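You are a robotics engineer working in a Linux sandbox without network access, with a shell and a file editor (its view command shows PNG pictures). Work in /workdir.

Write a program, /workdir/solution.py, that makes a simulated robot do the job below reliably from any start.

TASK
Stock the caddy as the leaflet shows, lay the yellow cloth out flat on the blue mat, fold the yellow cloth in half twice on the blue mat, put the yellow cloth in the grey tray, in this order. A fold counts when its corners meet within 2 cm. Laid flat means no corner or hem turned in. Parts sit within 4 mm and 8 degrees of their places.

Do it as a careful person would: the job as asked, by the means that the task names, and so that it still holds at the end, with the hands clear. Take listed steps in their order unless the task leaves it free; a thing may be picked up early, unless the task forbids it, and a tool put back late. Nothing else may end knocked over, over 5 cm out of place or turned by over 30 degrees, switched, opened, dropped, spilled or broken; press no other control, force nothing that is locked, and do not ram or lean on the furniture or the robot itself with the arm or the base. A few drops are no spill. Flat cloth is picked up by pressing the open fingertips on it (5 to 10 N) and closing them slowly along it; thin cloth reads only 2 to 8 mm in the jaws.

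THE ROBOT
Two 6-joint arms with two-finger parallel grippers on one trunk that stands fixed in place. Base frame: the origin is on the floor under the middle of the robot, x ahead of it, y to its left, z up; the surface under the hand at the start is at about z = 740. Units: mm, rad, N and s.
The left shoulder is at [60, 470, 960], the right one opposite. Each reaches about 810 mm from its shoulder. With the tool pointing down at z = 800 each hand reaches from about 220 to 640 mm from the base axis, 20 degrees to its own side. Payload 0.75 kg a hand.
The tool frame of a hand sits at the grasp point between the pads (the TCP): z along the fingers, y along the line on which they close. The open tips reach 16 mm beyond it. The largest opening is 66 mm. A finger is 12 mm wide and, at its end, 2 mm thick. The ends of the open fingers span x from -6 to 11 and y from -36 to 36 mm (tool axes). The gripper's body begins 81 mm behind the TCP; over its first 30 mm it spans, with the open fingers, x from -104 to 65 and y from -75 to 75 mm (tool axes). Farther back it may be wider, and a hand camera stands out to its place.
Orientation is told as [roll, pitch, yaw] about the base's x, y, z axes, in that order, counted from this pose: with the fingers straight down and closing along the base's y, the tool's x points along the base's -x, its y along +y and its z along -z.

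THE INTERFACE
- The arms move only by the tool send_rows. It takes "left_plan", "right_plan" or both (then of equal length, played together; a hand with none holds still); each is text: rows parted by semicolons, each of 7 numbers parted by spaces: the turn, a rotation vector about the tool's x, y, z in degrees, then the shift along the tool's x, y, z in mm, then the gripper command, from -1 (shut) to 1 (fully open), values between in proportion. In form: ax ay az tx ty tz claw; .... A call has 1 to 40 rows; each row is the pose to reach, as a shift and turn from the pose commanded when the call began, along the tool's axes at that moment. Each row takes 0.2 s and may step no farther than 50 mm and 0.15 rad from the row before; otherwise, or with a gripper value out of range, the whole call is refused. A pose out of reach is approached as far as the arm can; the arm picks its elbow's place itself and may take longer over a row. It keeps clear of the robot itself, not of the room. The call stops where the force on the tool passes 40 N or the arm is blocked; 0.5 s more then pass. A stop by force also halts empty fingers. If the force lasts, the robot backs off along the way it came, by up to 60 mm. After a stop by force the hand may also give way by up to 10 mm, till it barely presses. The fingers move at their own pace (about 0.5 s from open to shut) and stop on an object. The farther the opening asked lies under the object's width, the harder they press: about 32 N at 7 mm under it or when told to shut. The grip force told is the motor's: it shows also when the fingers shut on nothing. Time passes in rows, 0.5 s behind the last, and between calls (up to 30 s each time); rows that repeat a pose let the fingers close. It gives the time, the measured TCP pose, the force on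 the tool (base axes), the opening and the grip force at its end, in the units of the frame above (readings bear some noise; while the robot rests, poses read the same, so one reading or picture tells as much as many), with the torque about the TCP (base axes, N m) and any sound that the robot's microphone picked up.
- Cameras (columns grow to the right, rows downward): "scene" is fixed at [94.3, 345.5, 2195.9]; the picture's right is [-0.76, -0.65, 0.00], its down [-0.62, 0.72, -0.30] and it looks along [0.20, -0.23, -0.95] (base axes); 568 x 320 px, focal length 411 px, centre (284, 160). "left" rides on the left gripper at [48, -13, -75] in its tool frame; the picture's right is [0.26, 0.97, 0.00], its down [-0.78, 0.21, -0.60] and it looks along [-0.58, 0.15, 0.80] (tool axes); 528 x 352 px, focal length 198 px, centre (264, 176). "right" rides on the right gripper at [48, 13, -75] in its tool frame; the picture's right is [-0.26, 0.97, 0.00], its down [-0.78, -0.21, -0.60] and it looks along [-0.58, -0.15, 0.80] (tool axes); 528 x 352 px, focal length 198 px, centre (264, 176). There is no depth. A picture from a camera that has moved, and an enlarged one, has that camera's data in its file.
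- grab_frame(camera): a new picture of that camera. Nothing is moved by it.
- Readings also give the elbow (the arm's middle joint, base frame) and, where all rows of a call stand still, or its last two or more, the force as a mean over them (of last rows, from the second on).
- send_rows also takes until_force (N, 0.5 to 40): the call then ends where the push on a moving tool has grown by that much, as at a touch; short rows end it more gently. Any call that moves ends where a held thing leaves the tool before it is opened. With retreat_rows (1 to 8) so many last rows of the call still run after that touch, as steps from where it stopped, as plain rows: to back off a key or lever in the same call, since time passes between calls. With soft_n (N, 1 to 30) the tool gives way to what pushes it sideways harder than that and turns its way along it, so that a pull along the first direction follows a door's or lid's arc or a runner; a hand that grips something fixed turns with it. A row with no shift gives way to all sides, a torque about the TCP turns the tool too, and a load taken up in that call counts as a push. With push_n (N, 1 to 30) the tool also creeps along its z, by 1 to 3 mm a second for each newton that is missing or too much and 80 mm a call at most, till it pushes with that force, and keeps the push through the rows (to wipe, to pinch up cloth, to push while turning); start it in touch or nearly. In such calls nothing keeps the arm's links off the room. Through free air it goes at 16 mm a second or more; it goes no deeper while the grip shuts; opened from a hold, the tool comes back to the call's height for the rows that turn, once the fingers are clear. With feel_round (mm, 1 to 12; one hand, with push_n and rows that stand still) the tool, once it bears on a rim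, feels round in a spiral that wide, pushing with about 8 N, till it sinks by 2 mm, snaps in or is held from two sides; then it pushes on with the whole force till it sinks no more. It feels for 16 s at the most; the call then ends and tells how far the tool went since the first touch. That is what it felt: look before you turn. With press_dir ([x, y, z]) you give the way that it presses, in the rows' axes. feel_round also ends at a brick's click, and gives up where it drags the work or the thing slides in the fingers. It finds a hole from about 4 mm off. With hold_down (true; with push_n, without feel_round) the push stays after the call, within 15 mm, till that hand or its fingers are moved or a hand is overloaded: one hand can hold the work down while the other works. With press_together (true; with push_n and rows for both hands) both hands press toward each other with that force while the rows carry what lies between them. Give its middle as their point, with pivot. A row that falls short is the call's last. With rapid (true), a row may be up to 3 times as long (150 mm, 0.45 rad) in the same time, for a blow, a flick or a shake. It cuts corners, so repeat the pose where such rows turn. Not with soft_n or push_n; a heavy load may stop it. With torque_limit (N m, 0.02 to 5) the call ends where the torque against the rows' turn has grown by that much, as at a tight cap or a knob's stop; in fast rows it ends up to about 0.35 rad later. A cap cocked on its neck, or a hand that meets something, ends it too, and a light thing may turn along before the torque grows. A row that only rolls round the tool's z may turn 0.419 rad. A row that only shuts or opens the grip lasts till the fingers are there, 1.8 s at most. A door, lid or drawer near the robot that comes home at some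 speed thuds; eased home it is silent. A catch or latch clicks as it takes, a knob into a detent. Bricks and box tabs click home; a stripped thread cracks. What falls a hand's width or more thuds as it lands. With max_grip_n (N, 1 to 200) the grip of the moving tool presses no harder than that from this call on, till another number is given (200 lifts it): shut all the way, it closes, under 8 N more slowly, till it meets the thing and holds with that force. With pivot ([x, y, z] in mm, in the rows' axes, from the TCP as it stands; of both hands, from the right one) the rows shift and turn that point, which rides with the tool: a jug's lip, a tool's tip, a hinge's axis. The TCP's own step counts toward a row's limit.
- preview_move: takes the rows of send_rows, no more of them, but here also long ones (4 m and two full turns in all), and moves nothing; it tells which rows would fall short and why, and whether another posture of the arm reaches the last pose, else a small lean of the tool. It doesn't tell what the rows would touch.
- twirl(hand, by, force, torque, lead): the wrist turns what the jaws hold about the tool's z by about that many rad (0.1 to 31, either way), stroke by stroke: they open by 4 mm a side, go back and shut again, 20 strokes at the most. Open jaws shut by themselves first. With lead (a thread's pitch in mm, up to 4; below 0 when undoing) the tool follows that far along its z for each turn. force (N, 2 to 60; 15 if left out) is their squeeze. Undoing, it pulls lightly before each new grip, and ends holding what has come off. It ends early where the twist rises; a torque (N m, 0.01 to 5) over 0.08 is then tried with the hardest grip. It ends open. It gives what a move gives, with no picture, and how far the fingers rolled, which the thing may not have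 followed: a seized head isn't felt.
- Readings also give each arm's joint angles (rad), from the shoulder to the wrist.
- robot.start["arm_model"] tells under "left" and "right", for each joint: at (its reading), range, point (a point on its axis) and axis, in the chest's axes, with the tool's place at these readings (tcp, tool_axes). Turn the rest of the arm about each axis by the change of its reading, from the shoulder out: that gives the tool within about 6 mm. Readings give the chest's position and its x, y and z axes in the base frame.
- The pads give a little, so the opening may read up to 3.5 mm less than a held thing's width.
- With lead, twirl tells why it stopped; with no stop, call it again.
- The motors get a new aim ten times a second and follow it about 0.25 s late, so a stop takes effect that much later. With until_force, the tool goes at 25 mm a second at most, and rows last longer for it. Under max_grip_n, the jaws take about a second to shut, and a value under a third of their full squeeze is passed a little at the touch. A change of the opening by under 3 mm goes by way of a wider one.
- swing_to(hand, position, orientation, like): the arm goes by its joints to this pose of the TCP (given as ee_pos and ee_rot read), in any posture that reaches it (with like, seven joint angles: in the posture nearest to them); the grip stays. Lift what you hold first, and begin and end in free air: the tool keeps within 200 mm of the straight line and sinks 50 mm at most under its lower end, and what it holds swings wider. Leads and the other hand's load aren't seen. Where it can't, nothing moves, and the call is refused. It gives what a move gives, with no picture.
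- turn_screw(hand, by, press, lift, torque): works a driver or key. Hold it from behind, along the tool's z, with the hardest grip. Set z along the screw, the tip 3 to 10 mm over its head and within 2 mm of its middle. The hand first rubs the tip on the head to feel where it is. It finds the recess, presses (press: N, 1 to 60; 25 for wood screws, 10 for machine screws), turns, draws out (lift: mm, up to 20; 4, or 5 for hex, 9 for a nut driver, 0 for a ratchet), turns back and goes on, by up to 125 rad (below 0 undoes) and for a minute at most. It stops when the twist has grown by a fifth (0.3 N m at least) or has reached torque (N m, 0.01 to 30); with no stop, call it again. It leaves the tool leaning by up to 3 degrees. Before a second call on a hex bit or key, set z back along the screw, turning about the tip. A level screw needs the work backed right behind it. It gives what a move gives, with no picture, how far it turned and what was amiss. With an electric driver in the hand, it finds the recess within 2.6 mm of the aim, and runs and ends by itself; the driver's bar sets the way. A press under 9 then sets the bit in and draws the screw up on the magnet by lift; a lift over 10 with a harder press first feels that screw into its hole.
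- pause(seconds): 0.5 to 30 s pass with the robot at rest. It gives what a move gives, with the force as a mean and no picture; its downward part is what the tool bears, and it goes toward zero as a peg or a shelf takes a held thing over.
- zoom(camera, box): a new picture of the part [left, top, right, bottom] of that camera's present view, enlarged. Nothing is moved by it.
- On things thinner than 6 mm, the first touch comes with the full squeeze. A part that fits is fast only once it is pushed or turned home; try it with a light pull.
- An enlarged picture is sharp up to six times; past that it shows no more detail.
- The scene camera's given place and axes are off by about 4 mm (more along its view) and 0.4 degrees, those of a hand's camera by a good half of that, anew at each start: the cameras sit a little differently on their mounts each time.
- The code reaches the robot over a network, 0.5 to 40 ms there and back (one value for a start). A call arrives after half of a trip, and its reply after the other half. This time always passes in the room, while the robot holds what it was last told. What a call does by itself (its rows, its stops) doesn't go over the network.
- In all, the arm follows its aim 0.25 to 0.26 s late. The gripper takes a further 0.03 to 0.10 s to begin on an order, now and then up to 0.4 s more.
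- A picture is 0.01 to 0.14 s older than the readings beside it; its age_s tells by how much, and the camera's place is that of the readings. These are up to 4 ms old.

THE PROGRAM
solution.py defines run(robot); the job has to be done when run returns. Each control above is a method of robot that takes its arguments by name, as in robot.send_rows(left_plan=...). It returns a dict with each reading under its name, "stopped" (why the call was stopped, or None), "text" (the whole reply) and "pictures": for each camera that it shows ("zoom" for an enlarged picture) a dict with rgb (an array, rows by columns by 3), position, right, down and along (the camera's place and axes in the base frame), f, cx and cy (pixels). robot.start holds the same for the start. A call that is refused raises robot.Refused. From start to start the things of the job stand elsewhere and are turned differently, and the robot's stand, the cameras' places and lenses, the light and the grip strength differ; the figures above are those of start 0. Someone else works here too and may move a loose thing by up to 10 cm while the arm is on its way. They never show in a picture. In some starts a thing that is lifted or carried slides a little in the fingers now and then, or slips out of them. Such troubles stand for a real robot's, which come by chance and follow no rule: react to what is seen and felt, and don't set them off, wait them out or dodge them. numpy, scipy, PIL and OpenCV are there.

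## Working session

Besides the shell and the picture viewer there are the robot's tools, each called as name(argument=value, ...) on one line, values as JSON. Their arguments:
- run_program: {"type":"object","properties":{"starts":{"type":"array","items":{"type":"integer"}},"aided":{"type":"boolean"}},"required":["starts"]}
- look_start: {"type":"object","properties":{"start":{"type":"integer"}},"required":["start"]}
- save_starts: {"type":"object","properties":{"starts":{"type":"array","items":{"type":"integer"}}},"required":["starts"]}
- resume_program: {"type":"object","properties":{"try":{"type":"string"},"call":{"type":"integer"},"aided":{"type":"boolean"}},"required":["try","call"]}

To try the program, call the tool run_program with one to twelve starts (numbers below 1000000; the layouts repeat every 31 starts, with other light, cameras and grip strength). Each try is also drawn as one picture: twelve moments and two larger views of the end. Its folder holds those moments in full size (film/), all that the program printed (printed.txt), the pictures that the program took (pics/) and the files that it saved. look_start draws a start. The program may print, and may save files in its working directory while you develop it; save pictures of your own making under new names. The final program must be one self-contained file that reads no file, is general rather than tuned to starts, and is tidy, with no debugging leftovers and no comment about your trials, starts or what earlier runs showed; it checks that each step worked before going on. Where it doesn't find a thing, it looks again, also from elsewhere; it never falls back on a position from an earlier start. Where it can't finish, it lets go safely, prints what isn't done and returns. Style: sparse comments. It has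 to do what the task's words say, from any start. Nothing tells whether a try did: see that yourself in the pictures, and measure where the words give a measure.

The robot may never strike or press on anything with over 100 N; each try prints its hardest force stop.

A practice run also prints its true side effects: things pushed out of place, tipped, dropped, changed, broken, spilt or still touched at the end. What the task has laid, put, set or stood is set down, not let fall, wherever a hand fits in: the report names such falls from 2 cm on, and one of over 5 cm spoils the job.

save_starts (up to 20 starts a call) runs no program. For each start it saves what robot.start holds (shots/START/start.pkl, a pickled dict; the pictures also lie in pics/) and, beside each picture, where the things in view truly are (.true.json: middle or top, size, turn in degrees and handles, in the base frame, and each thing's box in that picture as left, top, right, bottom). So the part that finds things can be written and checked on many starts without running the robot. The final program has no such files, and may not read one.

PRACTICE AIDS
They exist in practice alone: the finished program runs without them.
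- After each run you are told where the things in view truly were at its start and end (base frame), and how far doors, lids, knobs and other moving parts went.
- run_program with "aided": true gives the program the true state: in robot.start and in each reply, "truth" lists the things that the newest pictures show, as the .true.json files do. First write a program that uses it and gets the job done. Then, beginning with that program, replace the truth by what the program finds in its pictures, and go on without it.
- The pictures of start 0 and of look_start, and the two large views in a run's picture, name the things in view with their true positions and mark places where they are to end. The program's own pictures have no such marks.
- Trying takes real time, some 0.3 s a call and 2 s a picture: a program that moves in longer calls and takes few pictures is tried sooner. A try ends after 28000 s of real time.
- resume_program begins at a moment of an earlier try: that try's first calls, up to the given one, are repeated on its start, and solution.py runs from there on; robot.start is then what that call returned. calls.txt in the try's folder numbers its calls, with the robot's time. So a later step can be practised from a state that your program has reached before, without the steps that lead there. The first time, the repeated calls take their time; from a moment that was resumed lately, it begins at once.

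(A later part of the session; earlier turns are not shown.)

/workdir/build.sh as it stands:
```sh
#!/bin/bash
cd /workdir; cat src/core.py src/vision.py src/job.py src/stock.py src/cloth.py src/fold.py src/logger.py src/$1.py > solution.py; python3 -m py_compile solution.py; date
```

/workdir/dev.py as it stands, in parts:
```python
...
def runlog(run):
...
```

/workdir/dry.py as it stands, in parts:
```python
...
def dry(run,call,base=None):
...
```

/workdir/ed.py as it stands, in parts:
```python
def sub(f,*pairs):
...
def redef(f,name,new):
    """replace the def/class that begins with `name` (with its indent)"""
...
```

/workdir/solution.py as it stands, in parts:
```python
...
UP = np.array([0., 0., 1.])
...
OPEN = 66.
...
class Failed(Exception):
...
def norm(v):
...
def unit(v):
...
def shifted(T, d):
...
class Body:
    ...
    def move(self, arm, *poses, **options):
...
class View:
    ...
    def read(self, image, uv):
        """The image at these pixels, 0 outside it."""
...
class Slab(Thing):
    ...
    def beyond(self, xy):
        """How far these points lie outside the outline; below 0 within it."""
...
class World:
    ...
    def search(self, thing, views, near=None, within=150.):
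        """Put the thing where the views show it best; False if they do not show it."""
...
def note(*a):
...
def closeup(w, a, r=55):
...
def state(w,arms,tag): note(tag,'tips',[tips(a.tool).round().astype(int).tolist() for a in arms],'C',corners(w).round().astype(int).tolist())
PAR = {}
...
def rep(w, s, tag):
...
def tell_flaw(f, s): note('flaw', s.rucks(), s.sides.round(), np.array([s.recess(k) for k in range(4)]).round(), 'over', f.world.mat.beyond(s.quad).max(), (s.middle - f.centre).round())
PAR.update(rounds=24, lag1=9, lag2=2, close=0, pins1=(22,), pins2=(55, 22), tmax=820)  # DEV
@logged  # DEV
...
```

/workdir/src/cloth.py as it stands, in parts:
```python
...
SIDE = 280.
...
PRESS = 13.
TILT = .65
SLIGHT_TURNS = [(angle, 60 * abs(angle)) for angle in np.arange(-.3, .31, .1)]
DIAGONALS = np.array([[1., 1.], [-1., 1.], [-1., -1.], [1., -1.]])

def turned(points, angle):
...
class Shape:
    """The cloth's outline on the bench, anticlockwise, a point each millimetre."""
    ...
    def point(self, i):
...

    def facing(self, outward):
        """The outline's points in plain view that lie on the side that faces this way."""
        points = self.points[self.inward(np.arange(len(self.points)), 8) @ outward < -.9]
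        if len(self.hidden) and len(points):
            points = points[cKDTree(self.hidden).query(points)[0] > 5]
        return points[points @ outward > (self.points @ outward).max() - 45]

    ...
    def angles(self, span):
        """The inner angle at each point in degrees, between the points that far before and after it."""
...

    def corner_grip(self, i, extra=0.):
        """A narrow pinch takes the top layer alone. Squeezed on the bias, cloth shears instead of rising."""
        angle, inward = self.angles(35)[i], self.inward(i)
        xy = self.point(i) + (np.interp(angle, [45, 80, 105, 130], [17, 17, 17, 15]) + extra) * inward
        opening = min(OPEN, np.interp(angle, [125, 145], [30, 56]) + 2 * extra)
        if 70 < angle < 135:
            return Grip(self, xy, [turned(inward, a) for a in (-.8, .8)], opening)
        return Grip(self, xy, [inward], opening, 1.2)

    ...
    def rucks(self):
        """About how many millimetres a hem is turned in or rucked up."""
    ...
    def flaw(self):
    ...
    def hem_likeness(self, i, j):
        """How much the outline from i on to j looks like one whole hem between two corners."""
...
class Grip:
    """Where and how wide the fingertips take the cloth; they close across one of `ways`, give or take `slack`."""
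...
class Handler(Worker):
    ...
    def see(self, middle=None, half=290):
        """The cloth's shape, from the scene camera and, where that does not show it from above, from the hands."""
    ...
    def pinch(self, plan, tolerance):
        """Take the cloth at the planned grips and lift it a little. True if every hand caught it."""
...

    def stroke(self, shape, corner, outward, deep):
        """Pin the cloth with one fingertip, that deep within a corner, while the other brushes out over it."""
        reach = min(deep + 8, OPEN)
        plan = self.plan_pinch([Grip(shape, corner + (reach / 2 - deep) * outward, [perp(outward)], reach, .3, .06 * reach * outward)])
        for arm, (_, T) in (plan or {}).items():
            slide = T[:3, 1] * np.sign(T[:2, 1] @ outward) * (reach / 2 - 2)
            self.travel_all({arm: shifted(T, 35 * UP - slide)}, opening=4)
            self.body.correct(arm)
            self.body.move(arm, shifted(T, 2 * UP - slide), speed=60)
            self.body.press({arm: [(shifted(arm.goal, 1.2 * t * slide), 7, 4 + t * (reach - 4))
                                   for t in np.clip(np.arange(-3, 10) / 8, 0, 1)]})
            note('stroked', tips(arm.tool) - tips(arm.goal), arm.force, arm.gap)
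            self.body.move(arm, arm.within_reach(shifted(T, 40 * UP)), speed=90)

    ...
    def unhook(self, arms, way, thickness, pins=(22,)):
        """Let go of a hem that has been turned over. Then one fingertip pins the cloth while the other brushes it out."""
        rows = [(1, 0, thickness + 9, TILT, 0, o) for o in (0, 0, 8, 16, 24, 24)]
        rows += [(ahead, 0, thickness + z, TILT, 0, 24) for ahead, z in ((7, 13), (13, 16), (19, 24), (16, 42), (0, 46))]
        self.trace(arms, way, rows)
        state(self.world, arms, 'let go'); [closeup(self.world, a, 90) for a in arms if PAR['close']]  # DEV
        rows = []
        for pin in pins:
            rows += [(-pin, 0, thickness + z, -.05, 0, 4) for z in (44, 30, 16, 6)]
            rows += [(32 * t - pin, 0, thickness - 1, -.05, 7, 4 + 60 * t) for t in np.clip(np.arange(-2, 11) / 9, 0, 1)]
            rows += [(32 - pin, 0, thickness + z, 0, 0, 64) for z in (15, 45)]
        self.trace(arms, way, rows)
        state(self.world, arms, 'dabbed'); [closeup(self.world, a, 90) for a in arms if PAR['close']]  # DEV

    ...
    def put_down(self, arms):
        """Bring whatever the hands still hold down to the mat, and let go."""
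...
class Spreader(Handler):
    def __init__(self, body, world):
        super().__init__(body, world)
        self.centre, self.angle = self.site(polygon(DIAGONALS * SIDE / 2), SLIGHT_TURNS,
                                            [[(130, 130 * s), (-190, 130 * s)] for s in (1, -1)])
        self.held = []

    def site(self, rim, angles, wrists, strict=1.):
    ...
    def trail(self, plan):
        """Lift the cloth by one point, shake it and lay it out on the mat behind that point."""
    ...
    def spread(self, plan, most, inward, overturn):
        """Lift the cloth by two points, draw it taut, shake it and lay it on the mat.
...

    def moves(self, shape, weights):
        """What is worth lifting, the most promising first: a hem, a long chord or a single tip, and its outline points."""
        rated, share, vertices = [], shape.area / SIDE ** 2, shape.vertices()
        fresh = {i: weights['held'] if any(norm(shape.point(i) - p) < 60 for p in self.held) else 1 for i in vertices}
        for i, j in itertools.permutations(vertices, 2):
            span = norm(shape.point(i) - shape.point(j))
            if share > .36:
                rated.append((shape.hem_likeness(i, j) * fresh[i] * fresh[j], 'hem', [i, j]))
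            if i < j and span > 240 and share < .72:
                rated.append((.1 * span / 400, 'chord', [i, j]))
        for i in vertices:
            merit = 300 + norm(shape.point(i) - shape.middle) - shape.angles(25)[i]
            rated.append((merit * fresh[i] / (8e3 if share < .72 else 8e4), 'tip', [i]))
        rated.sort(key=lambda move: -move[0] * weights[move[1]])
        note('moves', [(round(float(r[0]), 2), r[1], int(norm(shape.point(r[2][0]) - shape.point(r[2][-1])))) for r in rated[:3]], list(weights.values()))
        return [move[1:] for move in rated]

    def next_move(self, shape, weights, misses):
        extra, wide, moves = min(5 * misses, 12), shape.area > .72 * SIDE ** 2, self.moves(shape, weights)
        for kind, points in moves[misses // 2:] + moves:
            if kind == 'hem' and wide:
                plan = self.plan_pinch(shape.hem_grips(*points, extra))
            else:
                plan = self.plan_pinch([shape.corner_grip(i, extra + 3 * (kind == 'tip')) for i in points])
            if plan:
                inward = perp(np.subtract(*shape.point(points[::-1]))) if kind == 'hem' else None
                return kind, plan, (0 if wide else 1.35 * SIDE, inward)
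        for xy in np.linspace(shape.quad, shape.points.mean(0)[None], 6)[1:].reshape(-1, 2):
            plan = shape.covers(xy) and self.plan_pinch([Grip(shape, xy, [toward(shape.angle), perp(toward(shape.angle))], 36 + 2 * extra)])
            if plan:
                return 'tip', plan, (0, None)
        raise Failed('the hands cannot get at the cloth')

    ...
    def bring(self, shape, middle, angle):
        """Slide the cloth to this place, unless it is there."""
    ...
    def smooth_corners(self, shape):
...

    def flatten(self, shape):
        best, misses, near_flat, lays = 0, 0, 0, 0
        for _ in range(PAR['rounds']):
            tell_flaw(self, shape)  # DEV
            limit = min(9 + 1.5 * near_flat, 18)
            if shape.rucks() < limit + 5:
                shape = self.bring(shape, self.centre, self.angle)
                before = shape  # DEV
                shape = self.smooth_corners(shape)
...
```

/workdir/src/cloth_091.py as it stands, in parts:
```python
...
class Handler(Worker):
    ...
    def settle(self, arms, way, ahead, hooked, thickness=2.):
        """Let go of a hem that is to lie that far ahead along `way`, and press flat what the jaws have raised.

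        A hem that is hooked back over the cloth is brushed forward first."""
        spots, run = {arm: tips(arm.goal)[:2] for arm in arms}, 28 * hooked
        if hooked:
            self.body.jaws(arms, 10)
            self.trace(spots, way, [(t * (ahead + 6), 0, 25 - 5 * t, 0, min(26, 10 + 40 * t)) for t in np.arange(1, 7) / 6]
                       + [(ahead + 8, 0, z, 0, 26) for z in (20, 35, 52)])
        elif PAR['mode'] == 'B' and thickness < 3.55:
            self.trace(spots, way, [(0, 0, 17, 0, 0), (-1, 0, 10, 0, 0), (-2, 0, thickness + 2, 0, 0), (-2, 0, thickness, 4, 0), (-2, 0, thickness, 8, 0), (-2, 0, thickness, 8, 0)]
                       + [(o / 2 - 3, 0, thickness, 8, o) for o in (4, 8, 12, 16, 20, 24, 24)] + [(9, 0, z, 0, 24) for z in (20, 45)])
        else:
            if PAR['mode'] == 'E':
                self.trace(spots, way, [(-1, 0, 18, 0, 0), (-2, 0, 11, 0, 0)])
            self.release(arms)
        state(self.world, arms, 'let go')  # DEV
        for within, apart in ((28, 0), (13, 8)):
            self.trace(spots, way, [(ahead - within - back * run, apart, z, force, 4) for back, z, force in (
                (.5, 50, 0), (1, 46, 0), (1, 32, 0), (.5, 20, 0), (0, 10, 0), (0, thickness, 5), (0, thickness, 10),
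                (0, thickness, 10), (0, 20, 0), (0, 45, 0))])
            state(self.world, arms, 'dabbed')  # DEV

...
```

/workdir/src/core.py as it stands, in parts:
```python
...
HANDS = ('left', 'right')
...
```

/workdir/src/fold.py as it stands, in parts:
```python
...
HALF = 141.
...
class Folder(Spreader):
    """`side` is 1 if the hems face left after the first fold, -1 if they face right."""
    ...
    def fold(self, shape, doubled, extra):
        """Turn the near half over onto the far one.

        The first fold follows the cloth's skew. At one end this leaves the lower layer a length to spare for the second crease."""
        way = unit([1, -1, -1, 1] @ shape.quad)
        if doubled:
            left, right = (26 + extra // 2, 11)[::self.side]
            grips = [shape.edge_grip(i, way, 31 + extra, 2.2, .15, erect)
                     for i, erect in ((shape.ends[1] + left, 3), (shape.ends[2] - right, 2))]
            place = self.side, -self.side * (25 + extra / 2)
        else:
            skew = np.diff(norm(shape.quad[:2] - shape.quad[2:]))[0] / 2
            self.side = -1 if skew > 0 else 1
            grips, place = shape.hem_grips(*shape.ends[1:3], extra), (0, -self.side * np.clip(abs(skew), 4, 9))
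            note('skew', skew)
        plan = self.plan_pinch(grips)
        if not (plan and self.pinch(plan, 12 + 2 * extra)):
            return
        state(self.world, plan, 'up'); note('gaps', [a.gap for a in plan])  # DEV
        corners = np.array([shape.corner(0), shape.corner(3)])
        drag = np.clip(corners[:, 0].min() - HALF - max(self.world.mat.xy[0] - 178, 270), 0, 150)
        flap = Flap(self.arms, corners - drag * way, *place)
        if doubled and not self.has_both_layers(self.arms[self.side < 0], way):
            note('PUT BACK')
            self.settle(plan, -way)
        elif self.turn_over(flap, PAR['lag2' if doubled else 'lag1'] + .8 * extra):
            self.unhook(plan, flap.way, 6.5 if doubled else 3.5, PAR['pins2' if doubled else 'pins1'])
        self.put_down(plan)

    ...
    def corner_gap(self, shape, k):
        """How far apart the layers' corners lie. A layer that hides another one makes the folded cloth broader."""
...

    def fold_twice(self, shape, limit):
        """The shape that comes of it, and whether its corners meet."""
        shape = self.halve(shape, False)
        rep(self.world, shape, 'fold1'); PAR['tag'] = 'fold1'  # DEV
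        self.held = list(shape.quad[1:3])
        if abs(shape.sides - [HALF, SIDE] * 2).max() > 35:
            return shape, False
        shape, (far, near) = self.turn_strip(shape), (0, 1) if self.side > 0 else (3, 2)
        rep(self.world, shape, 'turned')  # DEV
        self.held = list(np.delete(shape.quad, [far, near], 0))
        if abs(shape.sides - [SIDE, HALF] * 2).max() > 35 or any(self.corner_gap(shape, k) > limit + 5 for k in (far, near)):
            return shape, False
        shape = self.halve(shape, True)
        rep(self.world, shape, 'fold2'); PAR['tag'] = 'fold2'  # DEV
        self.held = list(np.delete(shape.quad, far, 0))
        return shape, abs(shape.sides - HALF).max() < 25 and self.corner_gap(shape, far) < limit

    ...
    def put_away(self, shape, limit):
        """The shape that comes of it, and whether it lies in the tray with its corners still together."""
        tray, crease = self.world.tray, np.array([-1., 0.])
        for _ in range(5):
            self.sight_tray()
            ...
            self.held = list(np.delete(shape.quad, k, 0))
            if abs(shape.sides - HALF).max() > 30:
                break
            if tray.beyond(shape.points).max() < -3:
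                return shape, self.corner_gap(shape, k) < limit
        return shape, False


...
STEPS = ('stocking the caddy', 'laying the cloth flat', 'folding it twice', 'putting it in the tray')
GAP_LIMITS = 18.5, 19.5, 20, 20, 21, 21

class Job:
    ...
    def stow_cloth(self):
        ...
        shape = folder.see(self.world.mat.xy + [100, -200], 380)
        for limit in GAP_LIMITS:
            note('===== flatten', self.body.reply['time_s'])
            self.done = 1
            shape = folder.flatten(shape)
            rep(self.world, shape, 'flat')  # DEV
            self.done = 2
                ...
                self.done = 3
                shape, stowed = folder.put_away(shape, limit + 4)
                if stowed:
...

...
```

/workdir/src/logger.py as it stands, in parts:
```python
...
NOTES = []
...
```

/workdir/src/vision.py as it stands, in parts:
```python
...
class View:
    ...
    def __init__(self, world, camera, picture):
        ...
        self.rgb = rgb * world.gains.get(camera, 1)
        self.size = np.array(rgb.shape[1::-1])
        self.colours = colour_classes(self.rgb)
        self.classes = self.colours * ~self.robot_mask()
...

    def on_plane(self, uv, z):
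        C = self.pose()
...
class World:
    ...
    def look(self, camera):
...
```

View /workdir/v/a.png

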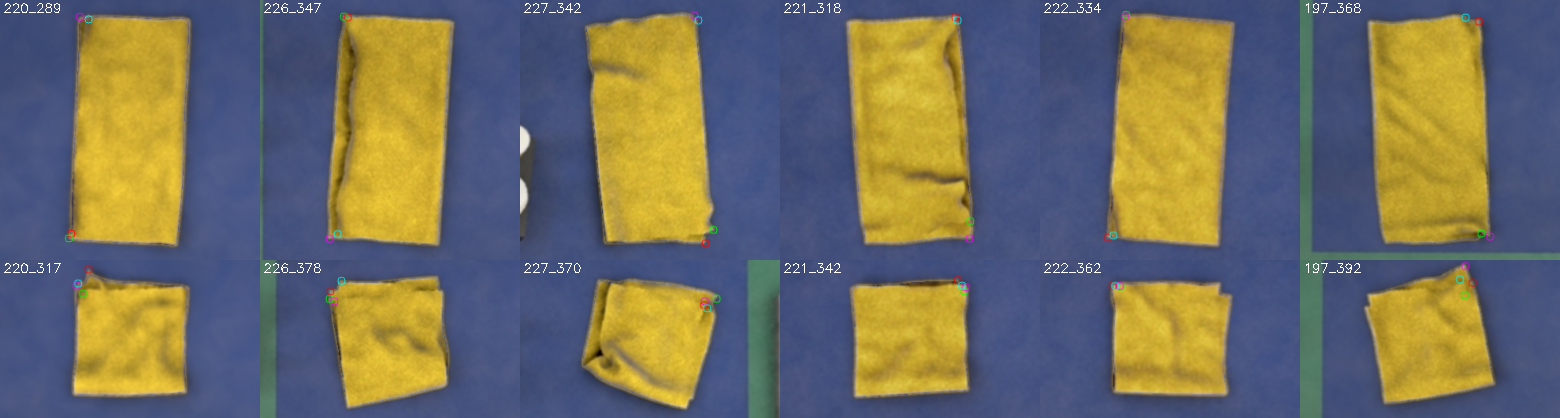

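```bash
cd /workdir && cp src/cloth.py src/cloth_112.py && cp src/fold.py src/fold_112.py && python3 - <<'E'
from ed import *
redef('cloth','    def corner_grip','''
    def corner_grip(self, i, extra, stacked):
        """A narrow pinch takes the top layer alone. Squeezed on the bias, cloth shears instead of rising."""
        angle, inward = self.angles(35)[i], self.inward(i)
        xy = self.point(i) + (np.interp(angle, [105, 130], [26, 20] if stacked else [17, 15]) + extra) * inward
        opening = min(OPEN, np.interp(angle, [125, 145], [30, 30 if stacked else 56]) + 2 * extra)
        if 70 < angle < 135 + 15 * stacked:
            return Grip(self, xy, [turned(inward, a) for a in (-.8, .8)], opening)
        return Grip(self, xy, [inward], opening, 1.2)
''')
redef('cloth','    def moves','''
    def just_held(self, xy):
        return any(norm(xy - p) < 60 for p in self.held)

    def moves(self, shape, weights):
        """What is worth lifting, the most promising first: a hem, a long chord or a single tip, and its outline points."""
        rated, share, vertices = [], shape.area / SIDE ** 2, shape.vertices()
        fresh = {i: weights['held'] if self.just_held(shape.point(i)) else 1 for i in vertices}
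        for i, j in itertools.permutations(vertices, 2):
            span = norm(shape.point(i) - shape.point(j))
            if share > (.27 if len(self.held) == 2 else .36):
                rated.append((shape.hem_likeness(i, j) * fresh[i] * fresh[j], 'hem', [i, j]))
            if i < j and span > 240 and share < .72:
                rated.append((span / (4e3 if max(fresh[i], fresh[j]) == 1 else 2e4), 'chord', [i, j]))
        for i in vertices:
            merit = 300 + norm(shape.point(i) - shape.middle) - shape.angles(25)[i]
            rated.append((merit * fresh[i] / (8e3 if share < .72 else 8e4), 'tip', [i]))
        rated.sort(key=lambda move: -move[0] * weights[move[1]])
        note('moves', [(round(float(r[0]), 3), r[1], int(norm(shape.point(r[2][0]) - shape.point(r[2][-1])))) for r in rated[:3]], list(weights.values()))
        return [move[1:] for move in rated]
''')
sub('cloth','def next_move(self, shape, weights, misses):','def next_move(self, shape, weights, misses, stacked):',
"[shape.corner_grip(i, extra + 3 * (kind == 'tip')) for i in points])","[shape.corner_grip(i, extra + 3 * (kind == 'tip' and not stacked), stacked) for i in points])",
"        self.held = []\n","        self.held, self.lifts = [], 0\n")
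redef('cloth','    def flatten','''
    def flatten(self, shape, limit):
        """Lift and lay the cloth till it lies flat. Each pinch leaves a crease, so the limit on flaws eases as they add up."""
        best, misses, lays, stacked = 0, 0, 0, bool(self.held)
        while self.lifts < MOST_LIFTS:
            tell_flaw(self, shape)  # DEV
            if shape.rucks() < limit + 10:
                shape = self.bring(shape, self.centre, self.angle)
                before = shape  # DEV
                shape = self.smooth_corners(shape)
                if shape is not before: note('DO', 'stroke'); tell_flaw(self, shape)  # DEV
                if shape.flaw() < limit and self.world.mat.beyond(shape.quad).max() < 4:
                    return shape
            if not .65 * best < shape.area < min(1.1 * best, .75 * SIDE ** 2):
                best, weights = shape.area, dict(hem=1., chord=1., tip=1.)
            overturn = lays % 2 == 1
            weights['held'] = 1 if overturn else .35 if lays else .25 if stacked else .7
            kind, plan, how = self.next_move(shape, weights, misses, stacked)
            self.lifts += 1
            if not self.pinch(plan, 60 if misses else 22):
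                misses += 1
            else:
                wide = kind == 'hem' and not how[0]
                note('DO', kind + ('F' * int(overturn) if wide else 'n' * (kind == 'hem')) + '*' * int(stacked and not wide))
                limit = min(limit + (1.5 if shape.rucks() < 25 else .7 * wide), 22)
                weights[kind] *= .3
                if kind == 'tip':
                    best = 0
                    self.trail(plan)
                else:
                    self.spread(plan, *how, wide and overturn)
                misses, lays, stacked = 0, lays + 1 if wide else 0, kind == 'hem' and not wide
                self.put_down(plan)
            shape = self.see()
        raise Failed('the cloth could not be laid flat')
''')
sub('cloth','TILT = .65\n','TILT = .65\nMOST_LIFTS = 50\n',
"        state(self.world, arms, 'let go'); [closeup(self.world, a, 90) for a in arms if PAR['close']]  # DEV","        state(self.world, arms, 'let go')  # DEV",
"        state(self.world, arms, 'dabbed'); [closeup(self.world, a, 90) for a in arms if PAR['close']]  # DEV","        state(self.world, arms, 'dabbed')  # DEV")
sub('fold',"PAR['lag2' if doubled else 'lag1'] + .8 * extra","(2 if doubled else 9) + .8 * extra",
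"6.5 if doubled else 3.5, PAR['pins2' if doubled else 'pins1'])","*((6.5, (55, 22)) if doubled else (3.5, (22,))))",
"    def fold_twice(self","""    def tidy(self, shape, k, limit):
        \"\"\"Brush the stacked corners out if they do not meet. The shape, and whether they then do.\"\"\"
        if self.corner_gap(shape, k) < limit:
            return shape, True
        corner = shape.quad[k]
        self.stroke(shape, corner, unit(corner - shape.middle), 55, 4)
        shape = self.see(shape.middle, 200)
        rep(self.world, shape, 'tidy')  # DEV
        return shape, self.corner_gap(shape, norm(shape.quad - corner).argmin()) < limit - 1

    def fold_twice(self""",
"> limit + 5 for k in","> limit + 3.5 for k in",
"        return shape, abs(shape.sides - HALF).max() < 25 and self.corner_gap(shape, far) < limit","        return self.tidy(shape, far, limit) if abs(shape.sides - HALF).max() < 30 else (shape, False)",
"            if abs(shape.sides - HALF).max() > 30:","            if abs(shape.sides - HALF).max() > 35:",
"                return shape, self.corner_gap(shape, k) < limit","                return self.tidy(shape, k, limit)",
"GAP_LIMITS = 18.5, 19.5, 20, 20, 21, 21","GAP_LIMITS = 19.5, 20, 20.5, 21, 21.5, 22",
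"        for limit in GAP_LIMITS:","        for attempt, limit in enumerate(GAP_LIMITS):",
"folder.flatten(shape)","folder.flatten(shape, 12 if attempt else 10)","limit + 4)","limit + 2.5)")
sub('cloth','def stroke(self, shape, corner, outward, deep):','def stroke(self, shape, corner, outward, deep, thickness=0):',
"self.body.move(arm, shifted(T, 2 * UP - slide), speed=60)","self.body.move(arm, shifted(T, (2 + thickness) * UP - slide), speed=60)")
sub('main',"rounds=24, lag1=9, lag2=2, close=0, pins1=(22,), pins2=(55, 22), tmax=820","tmax=1400")
E
cat > strip.py <<'E'
# builds the final solution.py from src without the development lines
import re,ast
out=[]
for f in ('core','vision','job','stock','cloth','fold','main'):
    out+=['','']*(f=='main')+[l for l in open(f'/workdir/src/{f}.py').read().split('\n') if not l.endswith('# DEV') and not re.match(r'\s*(note|keep)\(',l)]
s=re.sub(r'\n{4,}','\n\n\n','\n'.join(out)).strip()+'\n'
t=ast.parse(s);open('/workdir/solution.py','w').write(s)
for w in ('note','keep','PAR','snap','state','rep','show','dump','LOG','logged'): assert not re.search(r'(?<![\w.])%s[(\[]'%w,s),w
words=re.findall(r'\w+',s)
D={n.name for n in ast.walk(t) if isinstance(n,(ast.FunctionDef,ast.ClassDef))}|{n.id for n in ast.walk(t) if isinstance(n,ast.Name)}
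print('unused',[d for d in D if words.count(d)<2 and d not in dir(__builtins__)])
A=[n for n in ast.walk(t) if isinstance(n,ast.Attribute)];print('unread',{a.attr for a in A if isinstance(a.ctx,ast.Store)}-{a.attr for a in A if isinstance(a.ctx,ast.Load)})
for fn in ast.walk(t):
    if isinstance(fn,ast.FunctionDef):
        N=[n for n in ast.walk(fn) if isinstance(n,ast.Name)];u=({n.id for n in N if isinstance(n.ctx,ast.Store)}|{a.arg for a in fn.args.args})-{n.id for n in N if isinstance(n.ctx,ast.Load)}-{'_','self'}
        if u: print('local',fn.name,u)
print(len(s.split('\n')),'lines; longest',sorted(map(len,s.split('\n')))[-5:])
E
python3 strip.py; cp solution.py final_a.py; cat t.py
```

```text
unused ['facing', 'on_plane']
unread {'size'}
local bonus {'view', 'place'}
local hides {'eye'}
2178 lines; longest [135, 137, 138, 139, 140]
from dry import *
import time
exec(open('src/main.py').read());Folder.unmoved=lambda *a:True;Folder.has_both_layers=lambda *a:True
for run,call,fn,a,side in (('042_start45',5,'fold',[0,0],1),('042_start45',26,'fold',[1,0],1),('042_start45',26,'fold',[1,0],-1),('042_start45',26,'turn_strip',[],1)):
    b,w=dry(run,call,'032_start45');f=Folder(b,w);NOTES.clear();f.side=side
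    s=f.see();t=time.time()
    try: getattr(f,fn)(s,*a)
    except Failed: pass
    print('---',run,fn,time.time()-t,*[n[:130] for n in NOTES if any(k in n for k in('plan','mid','skew','slid','site'))][::2],sep='\n')
```

```bash
cd /workdir && python3 - <<'E'
from ed import *
sub('cloth',"            overturn = lays % 2 == 1\n","            overturn, stacked = lays % 2 == 1, stacked and shape.area < .72 * SIDE ** 2\n")
redef('cloth','    def facing','');redef('vision','    def on_plane','')
sub('vision',"        self.size = np.array(rgb.shape[1::-1])\n","")
import re
for f in('cloth','vision'):
    s=open(f'src/{f}.py').read();open(f'src/{f}.py','w').write(re.sub(r'\n\n\n(    def)',r'\n\n\1',s))
E
cat > t2.py <<'E'
from dry import *
Folder.unmoved=lambda *a:True
for run,call,held in (('111_start202',289,'c'),('112_start228',336,'c'),('112_start223',238,'e'),('112_start223',278,'e'),('112_start225',237,'e'),('111_start200',390,'e'),('111_start196',416,'q')):
    L=runlog('runs/'+run)
    while L[call-1]['args'].get('camera')!='scene': call-=1
    b,w=dry(run,call);f=Folder(b,w);NOTES.clear();s=Shape([w.look('scene')],w.mat.xy,290)
    f.held=list(s.quad[:2]) if held=='c' else list(s.points[[s.points[:,1].argmax(),s.points[:,1].argmin()]]) if held=='e' else list(s.quad[:3])
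    def stop(*a): raise StopIteration
    f.pinch=stop
    try: f.flatten(s,10)
    except StopIteration: pass
    print(run,*[n[4:150] for n in NOTES if 'moves' in n or 'plan' in n])
lib.corners=lambda w:np.zeros((4,3));PAR['tag']='';f.see=lambda *a:s;NOTES.clear();print(f.tidy(s,3,19)[1],[n[:90] for n in NOTES])
E
python3 t2.py; ./build.sh main
```

```text
111_start202 moves [(0.281, 'hem', 274), (0.079, 'chord', 316), (0.077, 'chord', 309)] [1.0, 1.0, 1.0, 0.25] plan 4.07 [('left', [335.0, -97.0], -88, 11, 30), ('right', [580.0, -85.0], -79, 17, 30)]
112_start228 moves [(0.176, 'hem', 260), (0.173, 'hem', 279), (0.077, 'chord', 309)] [1.0, 1.0, 1.0, 0.25] plan 9.06 [('left', [337.0, -64.0], -88, 5, 30), ('right', [576.0, -41.0], -17, 34, 30)]
112_start223 moves [(0.03, 'tip', 0), (0.029, 'tip', 0), (0.017, 'chord', 349)] [1.0, 1.0, 1.0, 0.25]
112_start223 moves [(0.082, 'chord', 327), (0.037, 'tip', 0), (0.028, 'tip', 0)] [1.0, 1.0, 1.0, 0.25] plan 0.76 [('left', [513.0, 118.0], 0, 0, 30), ('right', [485.0, -183.0], 0, 0, 30)]
112_start225 moves [(0.064, 'chord', 255), (0.062, 'chord', 247), (0.032, 'tip', 0)] [1.0, 1.0, 1.0, 0.25] plan 0.83 [('left', [395.0, 103.0], 0, 0, 30), ('right', [513.0, -81.0], 0, 5, 30)]
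111_start200 moves [(0.07, 'chord', 281), (0.069, 'chord', 275), (0.032, 'tip', 0)] [1.0, 1.0, 1.0, 0.25] plan 1.94 [('left', [343.0, -3.0], 0, 0, 30), ('right', [461.0, -213.0], 0, 5, 30)]
111_start196 moves [(0.034, 'tip', 0), (0.033, 'tip', 0), (0.01, 'tip', 0)] [1.0, 1.0, 1.0, 0.25]
False ['[0] gap inf [145.17 146.35]', '[0] stroked [-4.73 -3.98 -9.5 ] [0 0 0] 63.00', '[0] ===== tidy 3d [0. 0. 0. 0.] xy [0. 0. 0. 0.] diag [0. 0.] sides [133. 139. 144. 132.] ', '[0] gap inf [145.17 146.35]']
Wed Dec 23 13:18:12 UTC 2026
```

```bash
cd /workdir && cat > t3.py <<'E'
from dry import *
for run,call in (('112_start223',238),('112_start223',278),('112_start223',330),('112_start225',237),('111_start200',390),('111_start195',472),('112_start219',450),('111_start201',237)):
    L=runlog('runs/'+run)
    while L[call-1]['args'].get('camera')!='scene': call-=1
    b,w=dry(run,call);f=Folder(b,w);NOTES.clear();s=Shape([w.look('scene')],w.mat.xy,290)
    r=[l['reply'] for l in L[:call] if 'left_ee_pos' in l['reply']][-3];f.held=[np.array(r[h+'_ee_pos'][:2]) for h in HANDS]
    f.moves(s,dict(hem=1,chord=1,tip=1,held=.7));print(run,call,NOTES[-1][10:80],round(s.area/280**2,2))
E
python3 t3.py
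```

```text
112_start223 238 [(0.087, 'chord', 349), (0.079, 'chord', 317), (0.068, 'hem', 230)] [1 0.31
112_start223 278 [(0.093, 'chord', 370), (0.089, 'chord', 354), (0.082, 'chord', 327)]  0.33
112_start223 330 [(0.096, 'chord', 384), (0.09, 'chord', 358), (0.05, 'tip', 0)] [1, 1, 0.35
112_start225 237 [(0.064, 'chord', 255), (0.062, 'chord', 247), (0.04, 'hem', 247)] [1, 0.48
111_start200 390 [(0.1, 'chord', 401), (0.097, 'hem', 275), (0.089, 'hem', 234)] [1, 1, 0.5
111_start195 472 [(0.097, 'hem', 211), (0.083, 'chord', 330), (0.08, 'chord', 321)] [1, 0.49
112_start219 450 [(0.165, 'hem', 263), (0.1, 'chord', 398), (0.093, 'chord', 371)] [1,  0.39
111_start201 235 [(0.086, 'chord', 345), (0.084, 'chord', 335), (0.07, 'chord', 281)] [ 0.41
```

```bash
cd /workdir && python3 - <<'E'
from ed import *
sub('cloth','''    def just_held(self, xy):
        return any(norm(xy - p) < 60 for p in self.held)

''','',"self.just_held(shape.point(i))","any(norm(shape.point(i) - p) < 60 for p in self.held)",
"        for i, j in itertools.permutations(vertices, 2):","        diagonal = len(self.held) == 2 and norm(np.subtract(*self.held)) > 1.14 * SIDE\n        for i, j in itertools.permutations(vertices, 2):",
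"(.27 if len(self.held) == 2 else .36)","(.27 if diagonal else .36)","(4e3 if max(fresh[i], fresh[j]) == 1 else 2e4)","(12e3 if diagonal else 4e3)")
E
grep -h -B30 "stretch" runs/11[12]*/notes.txt | grep "DO chord\|stretch" | grep -A1 chord | grep stretch | awk '{printf "%d ",$3}'; python3 t2.py | head -2 | cut -c1-100; ./build.sh main
```

```text
355 325 357 347 378 307 276 275 323 359 331 339 346 358 378 378 378 378 378 378 327 325 238 352 356 334 288 378 378 312 338 272 275 378 378 299 378 378 269 318 378 378 241 348 378 378 331 363 332 378 350 355 328 308 378 352 342 111_start202 moves [(0.281, 'hem', 274), (0.079, 'chord', 316), (0.077, 'chord', 309)] [1.0, 1.0, 1.
112_start228 moves [(0.176, 'hem', 260), (0.173, 'hem', 279), (0.077, 'chord', 309)] [1.0, 1.0, 1.0,
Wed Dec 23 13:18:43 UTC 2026
```

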